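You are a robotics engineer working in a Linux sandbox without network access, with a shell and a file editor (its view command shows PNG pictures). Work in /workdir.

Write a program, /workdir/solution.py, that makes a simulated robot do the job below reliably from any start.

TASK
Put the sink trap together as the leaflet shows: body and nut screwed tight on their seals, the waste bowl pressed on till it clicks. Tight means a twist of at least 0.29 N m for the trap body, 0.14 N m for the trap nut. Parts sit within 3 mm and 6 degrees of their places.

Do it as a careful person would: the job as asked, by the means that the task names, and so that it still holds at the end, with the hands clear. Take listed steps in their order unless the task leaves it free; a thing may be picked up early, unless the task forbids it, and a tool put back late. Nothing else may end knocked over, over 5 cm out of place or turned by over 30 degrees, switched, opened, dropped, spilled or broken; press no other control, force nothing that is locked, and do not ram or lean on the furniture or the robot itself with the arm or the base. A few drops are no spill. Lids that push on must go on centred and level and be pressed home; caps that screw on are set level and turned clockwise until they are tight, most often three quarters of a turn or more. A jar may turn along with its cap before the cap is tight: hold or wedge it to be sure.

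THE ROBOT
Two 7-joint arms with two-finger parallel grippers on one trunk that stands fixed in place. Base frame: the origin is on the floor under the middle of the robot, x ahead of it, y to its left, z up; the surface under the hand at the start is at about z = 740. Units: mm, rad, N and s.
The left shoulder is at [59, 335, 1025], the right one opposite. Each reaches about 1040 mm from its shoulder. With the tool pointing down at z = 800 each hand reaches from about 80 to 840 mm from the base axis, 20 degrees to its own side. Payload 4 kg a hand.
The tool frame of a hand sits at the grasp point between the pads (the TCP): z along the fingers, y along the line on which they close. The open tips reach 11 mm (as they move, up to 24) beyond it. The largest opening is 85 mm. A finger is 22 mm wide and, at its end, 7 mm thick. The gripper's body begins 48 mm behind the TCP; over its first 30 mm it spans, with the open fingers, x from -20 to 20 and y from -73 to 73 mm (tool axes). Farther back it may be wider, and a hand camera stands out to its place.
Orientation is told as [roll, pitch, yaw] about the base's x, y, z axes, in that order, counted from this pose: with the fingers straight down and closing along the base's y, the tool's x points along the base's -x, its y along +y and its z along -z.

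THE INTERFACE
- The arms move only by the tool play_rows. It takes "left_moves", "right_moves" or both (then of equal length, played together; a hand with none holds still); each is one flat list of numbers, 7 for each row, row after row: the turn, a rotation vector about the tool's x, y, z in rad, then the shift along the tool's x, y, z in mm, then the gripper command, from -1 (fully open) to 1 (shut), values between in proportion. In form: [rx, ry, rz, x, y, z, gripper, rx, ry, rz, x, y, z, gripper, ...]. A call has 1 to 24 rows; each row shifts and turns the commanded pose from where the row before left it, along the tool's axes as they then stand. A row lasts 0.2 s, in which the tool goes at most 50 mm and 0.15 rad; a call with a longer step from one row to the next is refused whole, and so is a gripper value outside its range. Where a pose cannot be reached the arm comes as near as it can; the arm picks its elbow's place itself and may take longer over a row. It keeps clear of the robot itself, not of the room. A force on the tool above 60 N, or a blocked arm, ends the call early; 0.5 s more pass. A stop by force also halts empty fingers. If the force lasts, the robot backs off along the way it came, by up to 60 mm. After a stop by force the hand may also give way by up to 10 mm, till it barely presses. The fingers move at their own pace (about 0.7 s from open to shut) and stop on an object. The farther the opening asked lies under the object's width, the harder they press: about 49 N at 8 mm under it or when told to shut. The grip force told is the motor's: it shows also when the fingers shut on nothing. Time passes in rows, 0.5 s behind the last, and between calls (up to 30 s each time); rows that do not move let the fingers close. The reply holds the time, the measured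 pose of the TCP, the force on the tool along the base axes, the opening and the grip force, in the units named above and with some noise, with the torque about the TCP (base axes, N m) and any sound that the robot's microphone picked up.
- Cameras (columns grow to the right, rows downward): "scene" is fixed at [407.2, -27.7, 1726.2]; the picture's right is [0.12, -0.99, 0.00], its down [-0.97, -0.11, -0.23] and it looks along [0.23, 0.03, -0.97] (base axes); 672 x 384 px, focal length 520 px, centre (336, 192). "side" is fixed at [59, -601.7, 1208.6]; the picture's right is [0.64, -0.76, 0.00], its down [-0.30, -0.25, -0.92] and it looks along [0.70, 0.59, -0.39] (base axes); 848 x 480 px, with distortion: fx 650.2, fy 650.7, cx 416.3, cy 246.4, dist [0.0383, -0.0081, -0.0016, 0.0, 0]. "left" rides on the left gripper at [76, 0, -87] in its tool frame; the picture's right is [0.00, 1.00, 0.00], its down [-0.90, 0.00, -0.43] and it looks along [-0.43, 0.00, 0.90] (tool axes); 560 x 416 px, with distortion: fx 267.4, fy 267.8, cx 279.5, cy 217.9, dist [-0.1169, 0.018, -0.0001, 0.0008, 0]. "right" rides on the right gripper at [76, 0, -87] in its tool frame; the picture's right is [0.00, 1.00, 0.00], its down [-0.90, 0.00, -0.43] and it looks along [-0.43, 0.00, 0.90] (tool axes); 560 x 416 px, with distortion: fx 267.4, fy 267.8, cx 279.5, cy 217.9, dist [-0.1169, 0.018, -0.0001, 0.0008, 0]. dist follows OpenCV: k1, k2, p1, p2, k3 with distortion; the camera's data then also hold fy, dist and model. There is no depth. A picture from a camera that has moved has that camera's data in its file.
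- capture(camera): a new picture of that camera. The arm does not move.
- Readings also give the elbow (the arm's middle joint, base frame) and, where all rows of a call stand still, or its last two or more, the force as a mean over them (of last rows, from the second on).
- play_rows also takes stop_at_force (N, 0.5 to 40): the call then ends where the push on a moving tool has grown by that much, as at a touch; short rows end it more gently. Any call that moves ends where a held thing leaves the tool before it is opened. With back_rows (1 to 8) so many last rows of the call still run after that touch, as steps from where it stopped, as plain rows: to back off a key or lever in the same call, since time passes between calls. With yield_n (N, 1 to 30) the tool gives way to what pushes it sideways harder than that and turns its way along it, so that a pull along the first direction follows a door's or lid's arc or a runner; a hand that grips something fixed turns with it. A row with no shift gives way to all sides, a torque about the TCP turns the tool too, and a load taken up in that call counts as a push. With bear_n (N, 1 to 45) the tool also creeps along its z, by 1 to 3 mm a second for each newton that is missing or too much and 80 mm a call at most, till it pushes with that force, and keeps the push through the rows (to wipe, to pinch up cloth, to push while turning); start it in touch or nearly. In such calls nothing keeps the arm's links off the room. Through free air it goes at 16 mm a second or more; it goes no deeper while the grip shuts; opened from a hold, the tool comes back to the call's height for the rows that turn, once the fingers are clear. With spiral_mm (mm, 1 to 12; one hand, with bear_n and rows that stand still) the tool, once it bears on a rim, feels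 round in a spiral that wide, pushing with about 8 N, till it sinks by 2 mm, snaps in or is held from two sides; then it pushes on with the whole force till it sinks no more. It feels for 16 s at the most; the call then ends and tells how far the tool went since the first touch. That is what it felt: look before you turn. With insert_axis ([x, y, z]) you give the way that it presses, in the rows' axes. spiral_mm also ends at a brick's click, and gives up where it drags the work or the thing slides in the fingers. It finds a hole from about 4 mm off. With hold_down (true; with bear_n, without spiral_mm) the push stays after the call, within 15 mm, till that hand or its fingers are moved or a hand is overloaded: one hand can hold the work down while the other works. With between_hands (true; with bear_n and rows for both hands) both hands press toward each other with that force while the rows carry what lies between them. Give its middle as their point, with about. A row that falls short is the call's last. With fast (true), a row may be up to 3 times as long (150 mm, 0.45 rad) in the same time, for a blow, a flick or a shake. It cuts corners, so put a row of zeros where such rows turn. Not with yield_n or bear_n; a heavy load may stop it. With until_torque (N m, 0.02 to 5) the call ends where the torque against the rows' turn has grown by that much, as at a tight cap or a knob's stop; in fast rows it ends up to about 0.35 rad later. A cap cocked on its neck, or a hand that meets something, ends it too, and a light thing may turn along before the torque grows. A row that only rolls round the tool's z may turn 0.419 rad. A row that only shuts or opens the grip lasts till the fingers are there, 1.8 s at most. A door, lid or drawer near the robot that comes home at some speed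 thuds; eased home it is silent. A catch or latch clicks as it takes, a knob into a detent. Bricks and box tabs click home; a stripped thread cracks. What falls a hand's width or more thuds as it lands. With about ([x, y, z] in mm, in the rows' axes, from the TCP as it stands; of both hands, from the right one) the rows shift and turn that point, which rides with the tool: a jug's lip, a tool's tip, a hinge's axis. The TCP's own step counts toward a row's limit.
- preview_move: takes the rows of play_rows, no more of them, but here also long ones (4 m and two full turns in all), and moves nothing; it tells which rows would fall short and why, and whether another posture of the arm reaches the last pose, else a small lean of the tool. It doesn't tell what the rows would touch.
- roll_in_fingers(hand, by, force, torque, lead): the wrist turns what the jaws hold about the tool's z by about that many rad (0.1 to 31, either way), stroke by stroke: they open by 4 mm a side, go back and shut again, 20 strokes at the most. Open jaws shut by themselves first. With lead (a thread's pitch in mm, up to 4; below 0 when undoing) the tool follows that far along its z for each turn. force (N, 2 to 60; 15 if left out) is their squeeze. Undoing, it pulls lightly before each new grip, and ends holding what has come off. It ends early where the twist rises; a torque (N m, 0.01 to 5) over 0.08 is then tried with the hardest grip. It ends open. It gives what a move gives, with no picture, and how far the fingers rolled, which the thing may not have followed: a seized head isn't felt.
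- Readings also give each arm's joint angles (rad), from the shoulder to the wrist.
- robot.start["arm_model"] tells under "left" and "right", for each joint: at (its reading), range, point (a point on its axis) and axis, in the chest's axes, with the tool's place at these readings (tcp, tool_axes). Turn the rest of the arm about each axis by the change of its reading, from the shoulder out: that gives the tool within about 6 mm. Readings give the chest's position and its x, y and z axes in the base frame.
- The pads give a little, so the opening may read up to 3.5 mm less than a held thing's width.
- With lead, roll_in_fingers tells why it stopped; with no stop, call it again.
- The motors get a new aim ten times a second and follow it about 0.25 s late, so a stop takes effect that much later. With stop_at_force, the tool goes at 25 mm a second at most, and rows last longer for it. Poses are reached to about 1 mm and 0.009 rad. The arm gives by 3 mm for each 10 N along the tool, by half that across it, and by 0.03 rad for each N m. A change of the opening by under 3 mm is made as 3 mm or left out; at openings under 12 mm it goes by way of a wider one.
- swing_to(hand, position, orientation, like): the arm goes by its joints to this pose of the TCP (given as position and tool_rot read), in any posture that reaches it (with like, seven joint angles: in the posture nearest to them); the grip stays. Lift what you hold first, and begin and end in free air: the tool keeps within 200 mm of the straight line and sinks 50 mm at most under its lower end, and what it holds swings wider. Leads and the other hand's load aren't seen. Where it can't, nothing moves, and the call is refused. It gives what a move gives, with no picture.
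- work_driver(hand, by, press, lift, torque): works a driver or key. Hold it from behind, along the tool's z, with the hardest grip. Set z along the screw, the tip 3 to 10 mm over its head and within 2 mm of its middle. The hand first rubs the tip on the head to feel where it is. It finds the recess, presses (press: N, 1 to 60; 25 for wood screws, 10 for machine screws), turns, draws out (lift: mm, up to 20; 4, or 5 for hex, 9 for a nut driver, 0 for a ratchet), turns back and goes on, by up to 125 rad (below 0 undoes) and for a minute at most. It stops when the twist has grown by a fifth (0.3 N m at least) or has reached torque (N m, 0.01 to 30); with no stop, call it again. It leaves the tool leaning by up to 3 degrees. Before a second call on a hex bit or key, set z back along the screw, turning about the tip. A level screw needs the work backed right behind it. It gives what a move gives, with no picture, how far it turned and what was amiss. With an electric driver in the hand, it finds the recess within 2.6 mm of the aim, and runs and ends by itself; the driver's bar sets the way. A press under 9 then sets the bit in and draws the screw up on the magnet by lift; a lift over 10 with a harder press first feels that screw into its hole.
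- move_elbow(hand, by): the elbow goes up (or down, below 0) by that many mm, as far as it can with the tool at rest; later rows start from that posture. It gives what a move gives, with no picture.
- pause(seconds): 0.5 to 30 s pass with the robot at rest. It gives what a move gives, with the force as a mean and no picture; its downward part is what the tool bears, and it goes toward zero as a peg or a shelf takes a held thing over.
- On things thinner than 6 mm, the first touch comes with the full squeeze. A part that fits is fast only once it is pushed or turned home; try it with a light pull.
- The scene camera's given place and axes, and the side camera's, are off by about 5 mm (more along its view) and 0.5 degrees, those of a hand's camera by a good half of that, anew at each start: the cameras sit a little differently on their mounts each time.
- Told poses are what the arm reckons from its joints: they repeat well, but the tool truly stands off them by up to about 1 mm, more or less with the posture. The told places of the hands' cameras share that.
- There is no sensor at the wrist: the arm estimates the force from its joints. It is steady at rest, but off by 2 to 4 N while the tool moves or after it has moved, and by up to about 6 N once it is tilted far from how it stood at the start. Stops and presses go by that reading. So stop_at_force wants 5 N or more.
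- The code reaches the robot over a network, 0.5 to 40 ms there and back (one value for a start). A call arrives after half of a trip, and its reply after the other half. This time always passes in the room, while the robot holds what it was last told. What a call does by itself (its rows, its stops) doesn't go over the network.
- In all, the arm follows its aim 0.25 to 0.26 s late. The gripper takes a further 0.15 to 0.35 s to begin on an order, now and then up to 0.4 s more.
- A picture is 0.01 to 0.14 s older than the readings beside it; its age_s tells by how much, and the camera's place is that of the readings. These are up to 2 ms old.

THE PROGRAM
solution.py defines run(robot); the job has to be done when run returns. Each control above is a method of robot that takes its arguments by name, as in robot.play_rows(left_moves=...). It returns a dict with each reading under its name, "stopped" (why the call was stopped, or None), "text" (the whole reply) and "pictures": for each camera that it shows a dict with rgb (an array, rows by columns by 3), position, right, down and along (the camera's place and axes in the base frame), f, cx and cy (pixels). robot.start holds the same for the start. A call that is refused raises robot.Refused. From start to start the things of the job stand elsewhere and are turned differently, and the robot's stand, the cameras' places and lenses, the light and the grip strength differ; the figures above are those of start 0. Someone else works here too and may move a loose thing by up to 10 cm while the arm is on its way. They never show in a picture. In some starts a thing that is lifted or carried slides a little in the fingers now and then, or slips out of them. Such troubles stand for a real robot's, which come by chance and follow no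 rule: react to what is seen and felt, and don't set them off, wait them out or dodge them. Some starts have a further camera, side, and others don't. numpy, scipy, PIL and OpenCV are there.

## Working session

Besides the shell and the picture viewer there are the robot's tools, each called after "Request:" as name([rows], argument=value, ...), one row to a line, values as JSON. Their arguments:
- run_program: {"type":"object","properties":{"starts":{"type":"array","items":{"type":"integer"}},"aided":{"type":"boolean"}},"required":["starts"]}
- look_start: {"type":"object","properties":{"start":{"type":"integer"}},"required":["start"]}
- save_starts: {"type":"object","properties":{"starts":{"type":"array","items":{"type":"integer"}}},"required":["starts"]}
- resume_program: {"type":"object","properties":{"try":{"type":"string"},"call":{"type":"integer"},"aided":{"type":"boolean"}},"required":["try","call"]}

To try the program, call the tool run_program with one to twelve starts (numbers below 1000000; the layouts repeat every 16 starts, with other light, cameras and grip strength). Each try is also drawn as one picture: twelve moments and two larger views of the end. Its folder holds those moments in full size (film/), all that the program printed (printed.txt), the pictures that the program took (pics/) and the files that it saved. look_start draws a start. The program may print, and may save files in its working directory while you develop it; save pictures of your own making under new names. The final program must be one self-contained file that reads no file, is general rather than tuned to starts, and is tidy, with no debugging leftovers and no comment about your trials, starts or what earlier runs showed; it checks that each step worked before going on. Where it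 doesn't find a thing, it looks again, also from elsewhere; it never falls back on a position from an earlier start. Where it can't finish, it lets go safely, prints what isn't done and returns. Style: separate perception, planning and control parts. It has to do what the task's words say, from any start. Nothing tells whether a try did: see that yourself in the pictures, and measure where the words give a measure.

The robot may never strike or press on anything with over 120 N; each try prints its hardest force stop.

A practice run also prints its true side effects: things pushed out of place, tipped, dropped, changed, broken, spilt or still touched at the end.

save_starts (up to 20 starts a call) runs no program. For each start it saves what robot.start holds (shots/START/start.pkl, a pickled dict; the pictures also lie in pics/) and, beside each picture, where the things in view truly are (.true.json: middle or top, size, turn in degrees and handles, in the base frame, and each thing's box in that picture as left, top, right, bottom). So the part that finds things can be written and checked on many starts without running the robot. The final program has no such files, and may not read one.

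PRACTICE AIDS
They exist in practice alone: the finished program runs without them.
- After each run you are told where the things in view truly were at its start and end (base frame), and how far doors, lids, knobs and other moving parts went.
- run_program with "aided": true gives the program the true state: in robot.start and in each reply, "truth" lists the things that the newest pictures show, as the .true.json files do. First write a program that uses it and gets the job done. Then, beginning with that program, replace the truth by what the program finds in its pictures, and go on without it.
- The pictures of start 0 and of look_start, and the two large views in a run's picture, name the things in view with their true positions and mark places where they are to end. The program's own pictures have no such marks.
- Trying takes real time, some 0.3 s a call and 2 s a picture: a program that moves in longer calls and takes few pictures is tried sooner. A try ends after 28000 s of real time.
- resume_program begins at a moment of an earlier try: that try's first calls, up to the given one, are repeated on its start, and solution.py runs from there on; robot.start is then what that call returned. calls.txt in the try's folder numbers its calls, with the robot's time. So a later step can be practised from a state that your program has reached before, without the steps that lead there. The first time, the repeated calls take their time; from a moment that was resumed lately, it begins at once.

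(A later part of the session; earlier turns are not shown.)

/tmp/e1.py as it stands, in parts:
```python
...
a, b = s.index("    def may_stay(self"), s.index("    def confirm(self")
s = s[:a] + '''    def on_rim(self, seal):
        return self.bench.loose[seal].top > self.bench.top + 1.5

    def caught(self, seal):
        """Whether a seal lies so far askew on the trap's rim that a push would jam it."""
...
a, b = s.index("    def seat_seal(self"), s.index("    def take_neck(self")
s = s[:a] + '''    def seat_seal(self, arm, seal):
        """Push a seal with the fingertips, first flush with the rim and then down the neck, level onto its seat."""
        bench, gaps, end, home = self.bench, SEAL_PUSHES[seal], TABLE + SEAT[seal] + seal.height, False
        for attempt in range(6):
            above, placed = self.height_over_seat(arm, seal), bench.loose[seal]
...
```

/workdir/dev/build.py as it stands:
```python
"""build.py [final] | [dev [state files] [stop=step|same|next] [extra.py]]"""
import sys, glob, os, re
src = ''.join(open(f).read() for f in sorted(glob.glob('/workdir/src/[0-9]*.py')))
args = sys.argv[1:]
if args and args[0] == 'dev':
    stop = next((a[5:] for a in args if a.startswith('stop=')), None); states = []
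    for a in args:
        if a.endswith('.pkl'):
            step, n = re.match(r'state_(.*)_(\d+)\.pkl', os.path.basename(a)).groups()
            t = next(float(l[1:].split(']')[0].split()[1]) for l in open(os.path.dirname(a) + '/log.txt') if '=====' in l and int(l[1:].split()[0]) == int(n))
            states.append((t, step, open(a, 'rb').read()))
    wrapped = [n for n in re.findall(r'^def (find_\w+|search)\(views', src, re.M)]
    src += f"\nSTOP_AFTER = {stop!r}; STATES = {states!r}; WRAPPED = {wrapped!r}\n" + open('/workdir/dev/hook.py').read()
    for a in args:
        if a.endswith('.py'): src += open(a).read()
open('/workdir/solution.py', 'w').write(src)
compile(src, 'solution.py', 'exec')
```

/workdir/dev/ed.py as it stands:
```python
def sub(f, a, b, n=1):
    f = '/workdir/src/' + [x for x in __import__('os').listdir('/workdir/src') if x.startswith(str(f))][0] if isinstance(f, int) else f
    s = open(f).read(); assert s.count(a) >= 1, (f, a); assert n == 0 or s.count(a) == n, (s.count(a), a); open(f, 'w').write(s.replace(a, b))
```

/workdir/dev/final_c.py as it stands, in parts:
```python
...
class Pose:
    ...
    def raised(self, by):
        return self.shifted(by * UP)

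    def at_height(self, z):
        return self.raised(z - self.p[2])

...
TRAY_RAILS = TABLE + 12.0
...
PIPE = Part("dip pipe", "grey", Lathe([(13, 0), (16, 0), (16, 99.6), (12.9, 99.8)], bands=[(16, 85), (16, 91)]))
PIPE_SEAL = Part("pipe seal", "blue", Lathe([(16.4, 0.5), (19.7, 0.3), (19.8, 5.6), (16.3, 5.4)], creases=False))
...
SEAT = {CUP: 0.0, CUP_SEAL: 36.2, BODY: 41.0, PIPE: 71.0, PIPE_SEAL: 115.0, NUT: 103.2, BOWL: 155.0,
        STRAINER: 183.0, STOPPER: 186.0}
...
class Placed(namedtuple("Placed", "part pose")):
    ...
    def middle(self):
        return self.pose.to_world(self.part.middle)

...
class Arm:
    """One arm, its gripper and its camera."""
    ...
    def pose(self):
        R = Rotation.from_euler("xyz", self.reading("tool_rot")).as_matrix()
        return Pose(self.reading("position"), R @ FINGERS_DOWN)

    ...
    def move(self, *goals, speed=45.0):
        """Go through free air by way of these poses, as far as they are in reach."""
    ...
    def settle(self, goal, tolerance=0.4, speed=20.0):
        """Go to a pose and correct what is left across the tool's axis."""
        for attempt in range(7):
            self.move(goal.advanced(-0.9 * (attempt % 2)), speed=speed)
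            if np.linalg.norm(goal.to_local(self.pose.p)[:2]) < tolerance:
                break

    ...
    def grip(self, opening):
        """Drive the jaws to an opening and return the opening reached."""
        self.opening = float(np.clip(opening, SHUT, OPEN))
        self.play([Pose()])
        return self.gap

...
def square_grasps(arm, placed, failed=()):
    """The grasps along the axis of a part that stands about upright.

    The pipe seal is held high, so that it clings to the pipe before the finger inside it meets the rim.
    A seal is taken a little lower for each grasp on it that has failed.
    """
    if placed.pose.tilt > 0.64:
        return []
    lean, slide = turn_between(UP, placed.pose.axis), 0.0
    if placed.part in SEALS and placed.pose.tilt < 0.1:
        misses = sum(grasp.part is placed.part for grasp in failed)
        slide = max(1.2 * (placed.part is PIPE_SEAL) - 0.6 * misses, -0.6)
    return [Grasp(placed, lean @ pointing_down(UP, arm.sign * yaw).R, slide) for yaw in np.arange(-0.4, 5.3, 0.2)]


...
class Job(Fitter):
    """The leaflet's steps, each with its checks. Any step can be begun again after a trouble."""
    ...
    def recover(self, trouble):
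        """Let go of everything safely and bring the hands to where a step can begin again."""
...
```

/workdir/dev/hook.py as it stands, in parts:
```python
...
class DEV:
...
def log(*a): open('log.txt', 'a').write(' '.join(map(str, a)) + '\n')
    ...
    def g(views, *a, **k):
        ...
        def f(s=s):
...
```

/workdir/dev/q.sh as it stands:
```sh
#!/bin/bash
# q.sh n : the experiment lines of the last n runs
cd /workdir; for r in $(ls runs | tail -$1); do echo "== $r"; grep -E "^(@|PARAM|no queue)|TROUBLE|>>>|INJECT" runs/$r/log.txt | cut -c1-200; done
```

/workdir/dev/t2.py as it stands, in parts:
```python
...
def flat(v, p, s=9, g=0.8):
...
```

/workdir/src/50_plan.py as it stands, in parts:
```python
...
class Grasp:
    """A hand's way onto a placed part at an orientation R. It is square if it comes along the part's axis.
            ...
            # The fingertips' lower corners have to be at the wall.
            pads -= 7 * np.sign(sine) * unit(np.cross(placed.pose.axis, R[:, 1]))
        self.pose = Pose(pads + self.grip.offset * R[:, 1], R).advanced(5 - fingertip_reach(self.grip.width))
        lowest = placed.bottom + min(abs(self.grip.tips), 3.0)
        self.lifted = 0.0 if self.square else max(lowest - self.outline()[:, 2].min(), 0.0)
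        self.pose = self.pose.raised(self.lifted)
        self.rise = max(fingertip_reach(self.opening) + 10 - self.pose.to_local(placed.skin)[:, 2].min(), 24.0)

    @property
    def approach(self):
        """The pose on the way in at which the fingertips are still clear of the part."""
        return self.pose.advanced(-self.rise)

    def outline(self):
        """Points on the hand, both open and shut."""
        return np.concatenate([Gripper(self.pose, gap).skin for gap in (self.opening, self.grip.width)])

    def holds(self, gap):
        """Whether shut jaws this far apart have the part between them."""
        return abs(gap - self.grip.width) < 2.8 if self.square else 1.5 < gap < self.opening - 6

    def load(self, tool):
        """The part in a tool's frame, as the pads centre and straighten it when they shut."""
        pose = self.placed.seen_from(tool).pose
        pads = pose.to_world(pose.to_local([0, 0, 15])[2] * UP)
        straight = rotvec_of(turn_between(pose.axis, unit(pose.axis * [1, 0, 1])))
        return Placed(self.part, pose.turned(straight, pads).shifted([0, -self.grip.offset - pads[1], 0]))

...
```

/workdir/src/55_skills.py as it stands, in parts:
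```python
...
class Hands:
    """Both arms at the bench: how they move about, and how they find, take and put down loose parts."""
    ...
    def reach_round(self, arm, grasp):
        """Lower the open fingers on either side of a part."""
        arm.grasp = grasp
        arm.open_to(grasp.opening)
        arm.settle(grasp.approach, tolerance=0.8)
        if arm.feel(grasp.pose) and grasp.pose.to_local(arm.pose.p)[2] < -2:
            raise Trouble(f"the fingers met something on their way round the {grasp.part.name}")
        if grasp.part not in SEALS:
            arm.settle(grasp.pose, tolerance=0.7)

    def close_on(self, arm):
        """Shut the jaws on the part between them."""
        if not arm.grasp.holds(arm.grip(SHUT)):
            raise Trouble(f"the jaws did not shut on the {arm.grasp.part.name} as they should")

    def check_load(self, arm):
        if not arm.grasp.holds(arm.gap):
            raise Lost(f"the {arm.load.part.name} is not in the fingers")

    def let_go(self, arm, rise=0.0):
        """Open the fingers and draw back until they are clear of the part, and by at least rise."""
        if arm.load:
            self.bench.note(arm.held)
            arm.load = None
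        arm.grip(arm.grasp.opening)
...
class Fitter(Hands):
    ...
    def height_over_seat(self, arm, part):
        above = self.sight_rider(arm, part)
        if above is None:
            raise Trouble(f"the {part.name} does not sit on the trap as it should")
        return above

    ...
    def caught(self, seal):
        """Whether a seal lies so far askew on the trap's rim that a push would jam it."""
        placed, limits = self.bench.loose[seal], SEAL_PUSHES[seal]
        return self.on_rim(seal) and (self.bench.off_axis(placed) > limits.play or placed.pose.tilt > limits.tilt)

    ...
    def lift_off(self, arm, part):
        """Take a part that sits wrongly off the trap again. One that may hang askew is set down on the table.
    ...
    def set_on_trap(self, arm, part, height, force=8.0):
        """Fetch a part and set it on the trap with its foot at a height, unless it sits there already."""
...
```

View /workdir/runs/090_start110/film.png

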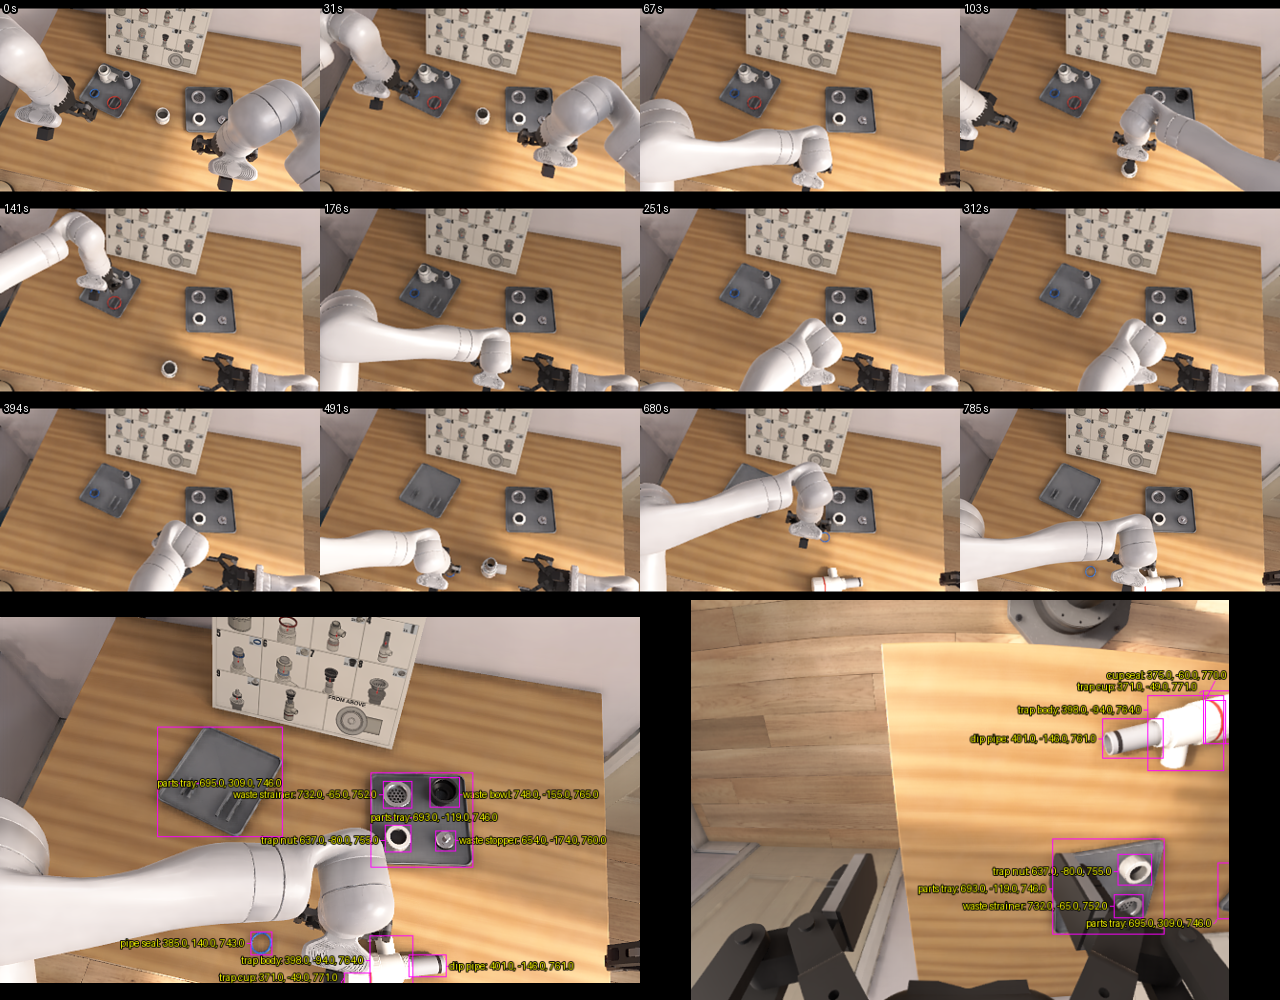

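```bash
cd /workdir; awk '{s=$0; sub(/^\[ */,"",s); split(s,a," "); if (a[1]>=422 && a[1]<=446) print}' runs/090_start110/moves.txt | sed 's/ j\[.*//' | cut -c1-230; awk '{s=$0; sub(/^\[ */,"",s); split(s,a," "); if (a[1]+0>=425 && a[1]+0<=462) print}' runs/090_start110/log.txt | cut -c1-260; ls runs/090_start110/v4[2-5]*.pkl; cat dev/vv.py
```

```text
[422  645.9] play l n1  [385.5, 156.1, 767.1] [-0.005, 0.0, 0.0] F[-0.9, 1.0, 0.6] T0.06 g17.9  
[423  647.2] play l n1  [385.5, 156.1, 767.6] [-0.005, -0.002, 0.0] F[-0.7, 0.7, 1.7] T0.02 g6.7  
[424  648.9] play l n5  [385.6, 156.2, 789.0] [-0.004, -0.002, 0.0] F[-1.6, 0.7, -0.6] T-0.01 g6.7  
[425  653.0] play l n18  [419.1, 15.8, 951.4] [0.002, -0.003, 0.0] F[-1.2, 0.7, -0.1] T-0.01 g0.0 stopped in row 18 (left hand): the held thing left the tool; the commanded pose is now the measured one 
[426  654.1] play l n1  [419.0, 15.8, 951.4] [0.002, -0.003, 0.0] F[-1.0, 0.1, 0.3] T0.03 g17.9  
[427  655.0] play l n2  [418.9, 15.9, 959.7] [0.002, -0.003, 0.0] F[-1.3, 0.6, -0.8] T-0.03 g17.9  
[428  656.2] play l n3  [418.5, 15.3, 974.5] [0.0, -0.003, 0.0] F[-1.6, -0.3, -0.7] T0.01 g17.9  
[429  658.1] play r n7  [420.3, -240.0, 980.0] [-0.014, 1.274, -1.585] F[0.7, 0.9, 1.1] T0.13 g85.1  
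[430  661.5] swin r n0  [460.1, -250.1, 1000.1] [0.002, 0.004, -0.004] F[-0.7, 0.3, -1.7] T0.14 g85.1  
[431  663.2] play r n6  [430.1, -399.7, 999.9] [0.002, -0.003, 0.006] F[-0.4, 0.2, 1.3] T-0.03 g85.1  
[432  664.4] play l n3  [419.1, -0.1, 969.5] [0.002, -0.003, 0.0] F[-0.7, 0.7, 0.2] T0.08 g17.9  
[434  666.2] play l n1  [419.1, 0.1, 969.8] [0.002, -0.005, 0.0] F[-0.7, 0.7, 0.2] T0.07 g85.1  
[435  668.1] play l n7  [399.4, 69.3, 940.0] [0.002, 0.005, 0.0] F[-0.3, 0.5, 0.8] T0.04 g85.1  
[437  670.7] play l n10  [399.8, -70.8, 940.4] [0.002, 0.004, 0.0] F[-0.6, -0.1, 0.3] T-0.06 g85.1  
[439  673.3] play l n10  [419.5, -0.5, 889.8] [0.0, 0.002, 0.0] F[-0.7, -0.4, 0.2] T0.02 g85.1  
[441  680.5] play l n5  [537.4, 31.6, 889.8] [-0.002, 0.003, 0.0] F[-1.1, -0.6, -1.3] T-0.08 g85.1  
[443  682.4] play l n6  [536.8, -109.7, 890.1] [0.0, 0.002, -0.002] F[0.5, 0.4, 0.7] T-0.03 g85.1  
[445  683.8] play l n4  [557.4, -38.7, 891.1] [-0.003, -0.001, 0.0] F[-1.0, -1.2, -0.9] T-0.04 g85.1  
[433  664.4]   find_near 433l 0.0s: seal 0.00 [437.2 -11.  923.5] tilt0.1 err[-104.8   70.   165.3] tt118
[440  673.3]   search 436l,438l,440l 4.9s: seal 0.69 [556.9 -38.9 739.7] tilt0.0 err[ 14.9  42.1 -18.5] tt118 || seal 0.36 [551.8 -37.7 748.6] tilt20.8 err[ 9.7 42.3 -9.8] tt118
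[440  673.3]   d_leaning 436l,438l,440l 0.3s: seal 0.60 [556.5 -38.9 739.3] tilt3.0 err[ 14.4  42.1 -18.9] tt118
[440  673.3]   d_leaning 436l,438l,440l 0.3s: seal 0.57 [554.8 -39.1 741.8] tilt4.0 err[ 12.6  41.9 -16.4] tt118
[446  683.8]   search 442l,444l,446l 5.0s: seal 0.78 [555.9 -38.2 739.8] tilt0.0 err[ 13.9  42.8 -18.4] tt118 || seal 0.55 [556.3 -38.7 743.8] tilt25.4 err[ 13.2  42.6 -14.7] tt118
[446  683.8]   d_leaning 442l,444l,446l 0.2s: seal 0.75 [555.5 -38.5 740.6] tilt1.6 err[ 13.4  42.5 -17.6] tt118
[446  683.8]   d_leaning 442l,444l,446l 0.2s: seal 0.73 [556.3 -38.2 739. ] tilt8.7 err[ 13.9  42.8 -19.3] tt118
[451  697.3]   find_near 451l 0.0s: seal 0.61 [554.8 -37.4 740.6] tilt0.0 err[ 12.8  43.6 -17.6] tt118
runs/090_start110/v433l.pkl
runs/090_start110/v436l.pkl
runs/090_start110/v438l.pkl
runs/090_start110/v440l.pkl
runs/090_start110/v442l.pkl
runs/090_start110/v444l.pkl
runs/090_start110/v446l.pkl
runs/090_start110/v451l.pkl
"""vv.py [zH rR cN] run tag... : crops of a dev run's views round the top of the trap"""
exec(open('/workdir/dev/vt.py').read())
ims = []; z = 905; r = 45; cols = 6
for a in sys.argv[1:]:
    if '_' in a: run = glob.glob('/workdir/runs/' + a + '*')[0]; continue
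    if a[0] == 'z': z = float(a[1:]); continue
    if a[0] == 'r': r = float(a[1:]); continue
    if a[0] == 'c': cols = int(a[1:]); continue
    for f in (sorted(glob.glob(f'{run}/v*[lr].pkl')) if a == 'all' else sorted(glob.glob(f'{run}/v*l.pkl')) if a == 'left' else glob.glob(f'{run}/v{a}*.pkl')):
        v = loadv(f); c = v.project(np.array([420., 0, z]))
        ims.append(label(draw(v, [], box=(c[0] - r, c[1] - r, 2 * r, 2 * r), s=1560 / cols / 2 / r), os.path.basename(run)[:3] + ' ' + os.path.basename(f)[1:-4]))
mosaic(ims, cols)
```

```bash
cd /workdir; python3 - <<'E'
import cv2,numpy as np,pickle
ims=[]
for n in ['433l','436l','438l','440l','442l','444l']:
    d=pickle.load(open(f'/workdir/runs/090_start110/v{n}.pkl','rb')); im=cv2.imdecode(d['rgb'],1)[:,:,::-1].copy(); cv2.putText(im,n,(5,20),0,0.7,(0,255,255),2); ims.append(im)
cv2.imwrite('/workdir/dev/out.png',np.vstack([np.hstack(ims[:3]),np.hstack(ims[3:])]))
E
sed -n 260,300p src/20_models.py
```

```text
        rays = (eye - points)[:, None] + 1e-9
        a = (boxes[:, 0] - margin - points[:, None]) / rays
        b = (boxes[:, 1] + margin - points[:, None]) / rays
        enter, leave = np.minimum(a, b).max(axis=2), np.maximum(a, b).min(axis=2)
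        return ((enter < leave) & (leave > 0) & (enter < 1)).any(axis=1)

    def clearance(self, points):
        """The distance from the hand to the nearest of the points."""
        points, boxes = self.pose.to_local(points)[:, None], self.boxes()
        outside = np.maximum(np.maximum(boxes[:, 0] - points, points - boxes[:, 1]), 0)
        return float(np.sqrt(np.sum(outside ** 2, axis=2).min(initial=1e9)))
```

View /workdir/dev/out.png

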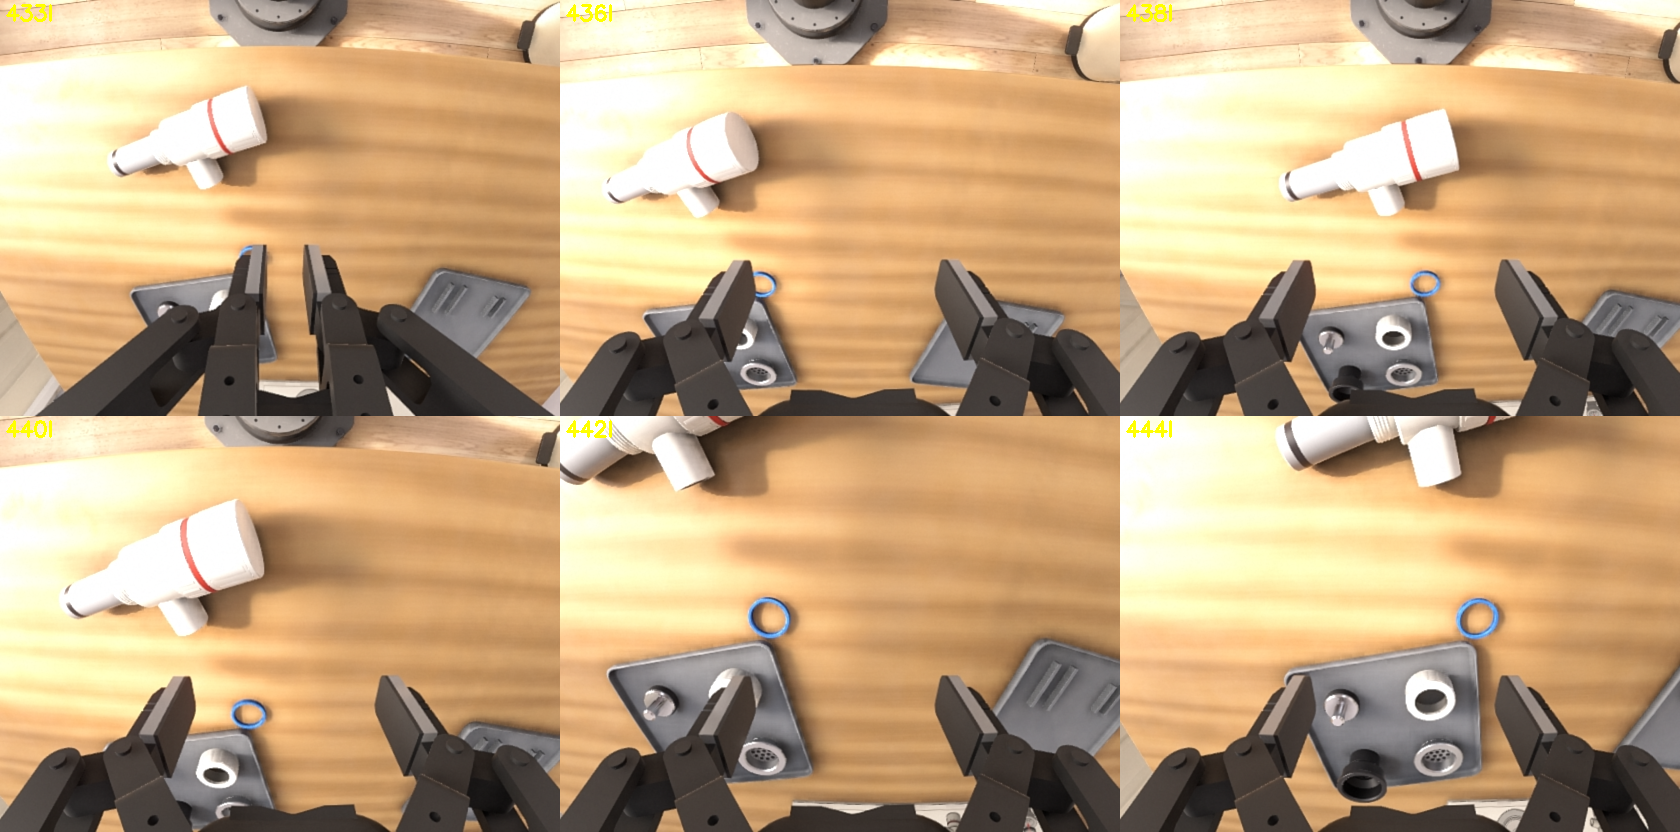

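```bash
cd /workdir; python3 - <<'E'
exec(open('/workdir/dev/ed.py').read())
sub(55, '''            arm.settle(grasp.pose, tolerance=0.7)

    def close_on''', '''            arm.settle(grasp.pose, tolerance=0.7)
        elif grasp.gauged:
            self.gauge_depth(arm, grasp)

    def gauge_depth(self, arm, grasp):
        """Set the fingertips at their height beside a flat seal, counted from a touch on what it lies on."""
        goal, tips = grasp.pose, grasp.grip.tips + grasp.slide
        if arm.feel(goal.raised(-tips - 6), force=6.0, speed=1.5) and abs(arm.pose.p[2] + tips - goal.p[2]) < 1.8:
            goal = goal.at_height(arm.pose.p[2] + tips)
        for attempt in range(5):
            arm.move(goal.raised(4), speed=10.0)
            arm.feel(goal.raised(-0.1 * attempt), speed=2.0)
            if -0.3 - 0.15 * attempt < arm.pose.p[2] - goal.p[2] < 0.3:
                return

    def close_on''')
sub(50, '''    def outline(self):
        """Points on the hand''', '''    @property
    def gauged(self):
        """Whether its depth has to be truer than sight gives it: on a pipe seal that lies flat."""
        lies_flat = self.placed.pose.tilt < 0.1 and self.placed.bottom < TRAY_RAILS + 3
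        return self.part is PIPE_SEAL and self.square and lies_flat

    def outline(self):
        """Points on the hand''')
E
cat > dev/x_gauge.py <<'E'

_TIPS = [1.8]
_sg = square_grasps
def square_grasps(arm, placed, failed=()):
    G = _sg(arm, placed, failed)
    return [Grasp(g.placed, g.pose.R, _TIPS[0] - 1.2) for g in G] if placed.part is PIPE_SEAL and placed.pose.tilt < 0.1 else G
_gd = Hands.gauge_depth
def gauge_depth(self, arm, grasp):
    zs = []; f = Arm.feel
    def feel(a, *p, **k):
        r = f(a, *p, **k); zs.append((r, a.pose.p[2])); return r
    Arm.feel = feel
    try: _gd(self, arm, grasp)
    finally: Arm.feel = f
    self.z0 = zs[0][1]
    log('@  touch', zs[0][0], 'vs sight', round(self.z0 + grasp.grip.tips + grasp.slide - grasp.pose.p[2], 2), 'landed', [float(round(z - self.z0, 2)) for _, z in zs[1:]], 'xy', (arm.pose.p - grasp.pose.p)[:2].round(2).tolist())
Hands.gauge_depth = gauge_depth
_co = Hands.close_on
def close_on(self, arm):
    try: _co(self, arm)
    finally:
        if arm.grasp.gauged: log('@  shut at', round(arm.pose.p[2] - self.z0, 2), 'gap', arm.gap)
Hands.close_on = close_on
E
cat > dev/x_gauge1.py <<'E'

def _run(robot):
    job = Job(robot); arm, b = job.left, job.bench
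    for t in (1.8, 1.4, 1.8, 1.1, 1.4, 1.8, 1.1, 1.4, 1.8):
        _TIPS[0] = t; log('@ ---', t)
        try:
            job.set_on_trap(arm, PIPE_SEAL, SEAT[PIPE] + PIPE.height - 4)
            job.height_over_seat(arm, PIPE_SEAL); log('@  caught', job.caught(PIPE_SEAL))
            job.lift_off(arm, PIPE_SEAL)
        except Trouble as tr:
            log('@ TROUBLE', tr); job.recover(tr)
            if isinstance(tr, Displaced): break
E
python3 dev/build.py dev runs/079_start110/state_fit_pipe_seal_278.pkl dev/x_log.py dev/x_gauge.py dev/x_gauge1.py
```

```text
(no output)
```

Request:
resume_program(try="079_start110", call=278, aided=true)

```text
start 110: the program ran to its end; ended at 1041 s after 470 calls; force stops 0; side effects: none; picture: runs/091_start110/film.png
truly, at the start (base frame, mm): trap cup middle [617.0, 65.0, 767.0], turned -12.0 degrees; cup seal middle [637.0, 274.0, 754.0], turned -105.0 degrees; dip pipe middle [730.0, 235.0, 794.0], turned -105.0 degrees; pipe seal middle [661.0, 367.0, 755.0], turned -105.0 degrees; waste strainer middle [731.0, -65.0, 752.0], turned -80.0 degrees; waste stopper middle [654.0, -174.0, 760.0], turned -80.0 degrees; trap body middle [746.0, 329.0, 781.0], turned -105.0 degrees; trap nut middle [636.0, -80.0, 755.0], turned -80.0 degrees; waste bowl middle [748.0, -155.0, 765.0], turned -80.0 degrees; parts tray middle [692.0, -118.0, 746.0], turned -80.0 degrees; parts tray middle [696.0, 308.0, 746.0], turned -105.0 degrees
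truly, at the end (base frame, mm): trap cup middle [423.0, 5.0, 767.0], turned 8.0 degrees; cup seal middle [423.0, 4.0, 779.0], turned -82.0 degrees; dip pipe middle [423.0, 5.0, 861.0], turned -108.0 degrees; pipe seal middle [422.0, 5.0, 909.0], turned 91.0 degrees; waste strainer middle [731.0, -65.0, 752.0], turned -80.0 degrees; waste stopper middle [654.0, -174.0, 760.0], turned -80.0 degrees; trap body middle [423.0, -9.0, 818.0], turned -88.0 degrees; trap nut middle [636.0, -80.0, 755.0], turned -80.0 degrees; waste bowl middle [748.0, -155.0, 765.0], turned -80.0 degrees; parts tray middle [692.0, -118.0, 746.0], turned -80.0 degrees
```

```bash
cd /workdir; cp dev/final_c.py solution.py; dev/q.sh 1
```

```text
== 091_start110
@ --- 1.8
@  touch True vs sight -0.43 landed [1.8] xy [0.22, -0.17]
@  shut at 2.3 gap 7.3
@  held pipe seal [-0.74, -0.36, 15.15] tilt 0.6 tips 15.73 gap 7.3
@  held pipe seal [0.96, -0.89, 1.28] tilt 2.4 tips 3.93 gap 7.3
@  held pipe seal [0.35, 0.23, 1.86] tilt 0.2 tips 5.34 gap 7.3
@  lowered pos [421.0, 14.9, 935.6] tips 0.35 F [-1.2, 1.3, 1.4] gap 7.3
@  rider pipe seal [0.23, -0.29, 0.25] tilt 0.4 to 38 above 53.4 true [420.0, 0.0, 912.0] 1
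@  caught False
@ --- 1.4
@  touch True vs sight -0.26 landed [0.8, 1.0] xy [0.01, -0.03]
@  shut at 1.0 gap 7.3
@  held pipe seal [-0.23, 0.84, 13.98] tilt 0.5 tips 14.13 gap 7.3
@  held pipe seal [0.61, -0.31, 1.88] tilt 0.6 tips 2.23 gap 7.3
@  held pipe seal [-0.61, -0.35, 2.25] tilt 0.4 tips 2.33 gap 7.3
@  held pipe seal [0.36, 0.66, 2.25] tilt 0.3 tips 2.63 gap 7.3
@  held pipe seal [0.14, -0.39, 2.08] tilt 0.5 tips 2.53 gap 7.3
@  lowered pos [421.0, 16.0, 935.1] tips -0.17 F [-0.8, 0.8, 1.0] gap 7.3
@  rider pipe seal [0.21, -0.18, 0.92] tilt 2.8 to -72 above 54.0 true [421.0, 1.0, 912.0] 2
@  caught False
@ --- 1.8
@  touch True vs sight -0.15 landed [1.5] xy [0.04, 0.26]
@  shut at 1.5 gap 7.3
@  held pipe seal [0.08, 0.4, 14.29] tilt 0.7 tips 15.33 gap 7.3
@  held pipe seal [-0.23, -0.09, 2.68] tilt 0.4 tips 3.83 gap 7.3
@  lowered pos [420.8, 16.6, 935.2] tips -0.07 F [-0.3, 0.7, 0.6] gap 7.3
@  rider pipe seal [0.32, -0.79, 0.47] tilt 2.7 to 94 above 53.6 true [421.0, 1.0, 913.0] 2
@  caught False
@ --- 1.1
@  touch True vs sight -0.15 landed [0.9] xy [0.46, -0.19]
@  shut at 0.9 gap 7.3
@  held pipe seal [-0.64, -0.2, 14.62] tilt 0.3 tips 14.83 gap 7.3
@  held pipe seal [0.21, -0.18, 1.23] tilt 0.3 tips 1.83 gap 7.3
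@  lowered pos [422.1, 16.4, 935.3] tips 0.03 F [0.2, -0.2, 1.3] gap 7.3
@  rider pipe seal [0.68, -0.35, 0.84] tilt 3.0 to -76 above 54.0 true [422.0, 2.0, 912.0] 2
@  caught False
@ TROUBLE the pipe seal slipped out of the fingers
@ --- 1.4
@  rider pipe seal [2.16, -2.36, -6.4] tilt 9.9 to -81 above 46.8 true [423.0, 0.0, 908.0] 25
@  rider pipe seal [0.43, -1.25, -3.53] tilt 24.1 to -72 above 49.6 true [423.0, 0.0, 908.0] 25
@  caught True
@ --- 1.8
@  touch True vs sight -0.04 landed [1.4, 2.4, 1.8] xy [-0.37, -0.17]
@  shut at 1.8 gap 7.3
@  held pipe seal [-0.36, -0.4, 13.57] tilt 0.4 tips 15.03 gap 7.3
@  held pipe seal [-0.22, 0.24, 1.6] tilt 0.2 tips 3.23 gap 7.3
@  lowered pos [422.8, 16.8, 935.4] tips 0.13 F [0.0, -0.5, 1.3] gap 7.3
@  rider pipe seal [0.38, -0.92, 0.4] tilt 1.8 to 96 above 53.5 true [423.0, 0.0, 913.0] 1
@  caught False
@ --- 1.1
@  touch True vs sight -0.34 landed [1.1] xy [-0.31, -0.34]
@  shut at 1.2 gap 7.3
@  held pipe seal [0.2, 0.4, 14.44] tilt 0.2 tips 14.53 gap 7.3
@  held pipe seal [-0.29, 0.22, 2.53] tilt 0.6 tips 3.03 gap 7.3
@  lowered pos [422.6, 16.5, 935.2] tips -0.07 F [-0.2, -0.2, 0.5] gap 7.3
@  rider pipe seal [0.3, 0.15, 0.35] tilt 0.6 to -114 above 53.4 true [423.0, 2.0, 912.0] 2
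@  caught False
@ --- 1.4
@  touch True vs sight -0.26 landed [1.2] xy [-0.55, 0.51]
@  shut at 1.2 gap 6.7
@  held pipe seal [-0.98, -0.46, 14.89] tilt 0.6 tips 15.64 gap 6.7
@  held pipe seal [0.42, -0.02, 1.24] tilt 0.4 tips 1.84 gap 6.7
@  held pipe seal [0.01, 0.21, 2.13] tilt 0.9 tips 3.24 gap 6.7
@  lowered pos [423.2, 17.4, 935.3] tips 0.04 F [-0.7, -0.5, 2.0] gap 6.7
@  rider pipe seal [0.69, -0.14, 0.23] tilt 0.3 to 62 above 53.3 true [423.0, 3.0, 912.0] 1
@  caught False
@ --- 1.8
@  touch True vs sight -0.26 landed [1.5] xy [0.1, -0.33]
@  shut at 1.8 gap 7.3
@  held pipe seal [-0.05, 0.59, 14.52] tilt 0.2 tips 15.43 gap 7.3
@  held pipe seal [0.73, -0.17, 1.82] tilt 1.1 tips 3.13 gap 7.3
@  held pipe seal [-0.69, 0.44, 2.49] tilt 0.5 tips 3.74 gap 7.3
@  held pipe seal [-0.02, -0.56, 2.98] tilt 0.1 tips 4.33 gap 7.3
@  held pipe seal [0.66, -0.41, 1.39] tilt 1.4 tips 3.93 gap 7.3
@  held pipe seal [0.04, 0.26, 1.73] tilt 0.7 tips 4.64 gap 7.3
@  lowered pos [422.5, 19.5, 935.2] tips -0.06 F [-1.2, 1.0, 2.7] gap 7.3
@  rider pipe seal [-0.54, 0.08, 0.58] tilt 0.9 to 65 above 53.7 true [422.0, 5.0, 913.0] 1
@  caught False
@ TROUBLE the pipe seal slipped out of the fingers
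```

```bash
cd /workdir; python3 - <<'E'
exec(open('/workdir/dev/ed.py').read())
sub(50, "slide = max(1.2 * (placed.part is PIPE_SEAL) - 0.6 * misses, -0.6)", "slide = max(0.4 * (placed.part is PIPE_SEAL) - 0.5 * misses, -0.6)")
sub(50, '''    The pipe seal is held high, so that it clings to the pipe before the finger inside it meets the rim.
    A seal is taken a little lower for each grasp on it that has failed.''', '''    The pipe seal has to reach round the pipe before the finger inside it meets the rim, yet escapes
    from jaws that shut above its middle. A seal is taken a little lower for each grasp on it that has failed.''')
E
python3 dev/build.py && python3 dev/lint.py; cp solution.py dev/final_d.py; rm -rf dev/src_v8; cp -r src dev/src_v8; diff dev/final_c.py solution.py
```

```text
unused __matmul__
2251 lines
[] []
1278a1279,1284
>     @property
>     def gauged(self):
>         """Whether its depth has to be truer than sight gives it: on a pipe seal that lies flat."""
>         lies_flat = self.placed.pose.tilt < 0.1 and self.placed.bottom < TRAY_RAILS + 3
>         return self.part is PIPE_SEAL and self.square and lies_flat
> 
1341,1342c1347,1348
<     The pipe seal is held high, so that it clings to the pipe before the finger inside it meets the rim.
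<     A seal is taken a little lower for each grasp on it that has failed.
---
>     The pipe seal has to reach round the pipe before the finger inside it meets the rim, yet escapes
>     from jaws that shut above its middle. A seal is taken a little lower for each grasp on it that has failed.
1349c1355
<         slide = max(1.2 * (placed.part is PIPE_SEAL) - 0.6 * misses, -0.6)
---
>         slide = max(0.4 * (placed.part is PIPE_SEAL) - 0.5 * misses, -0.6)
1686a1693,1705
>         elif grasp.gauged:
>             self.gauge_depth(arm, grasp)
> 
>     def gauge_depth(self, arm, grasp):
>         """Set the fingertips at their height beside a flat seal, counted from a touch on what it lies on."""
>         goal, tips = grasp.pose, grasp.grip.tips + grasp.slide
>         if arm.feel(goal.raised(-tips - 6), force=6.0, speed=1.5) and abs(arm.pose.p[2] + tips - goal.p[2]) < 1.8:
>             goal = goal.at_height(arm.pose.p[2] + tips)
>         for attempt in range(5):
>             arm.move(goal.raised(4), speed=10.0)
>             arm.feel(goal.raised(-0.1 * attempt), speed=2.0)
>             if -0.3 - 0.15 * attempt < arm.pose.p[2] - goal.p[2] < 0.3:
>                 return
```

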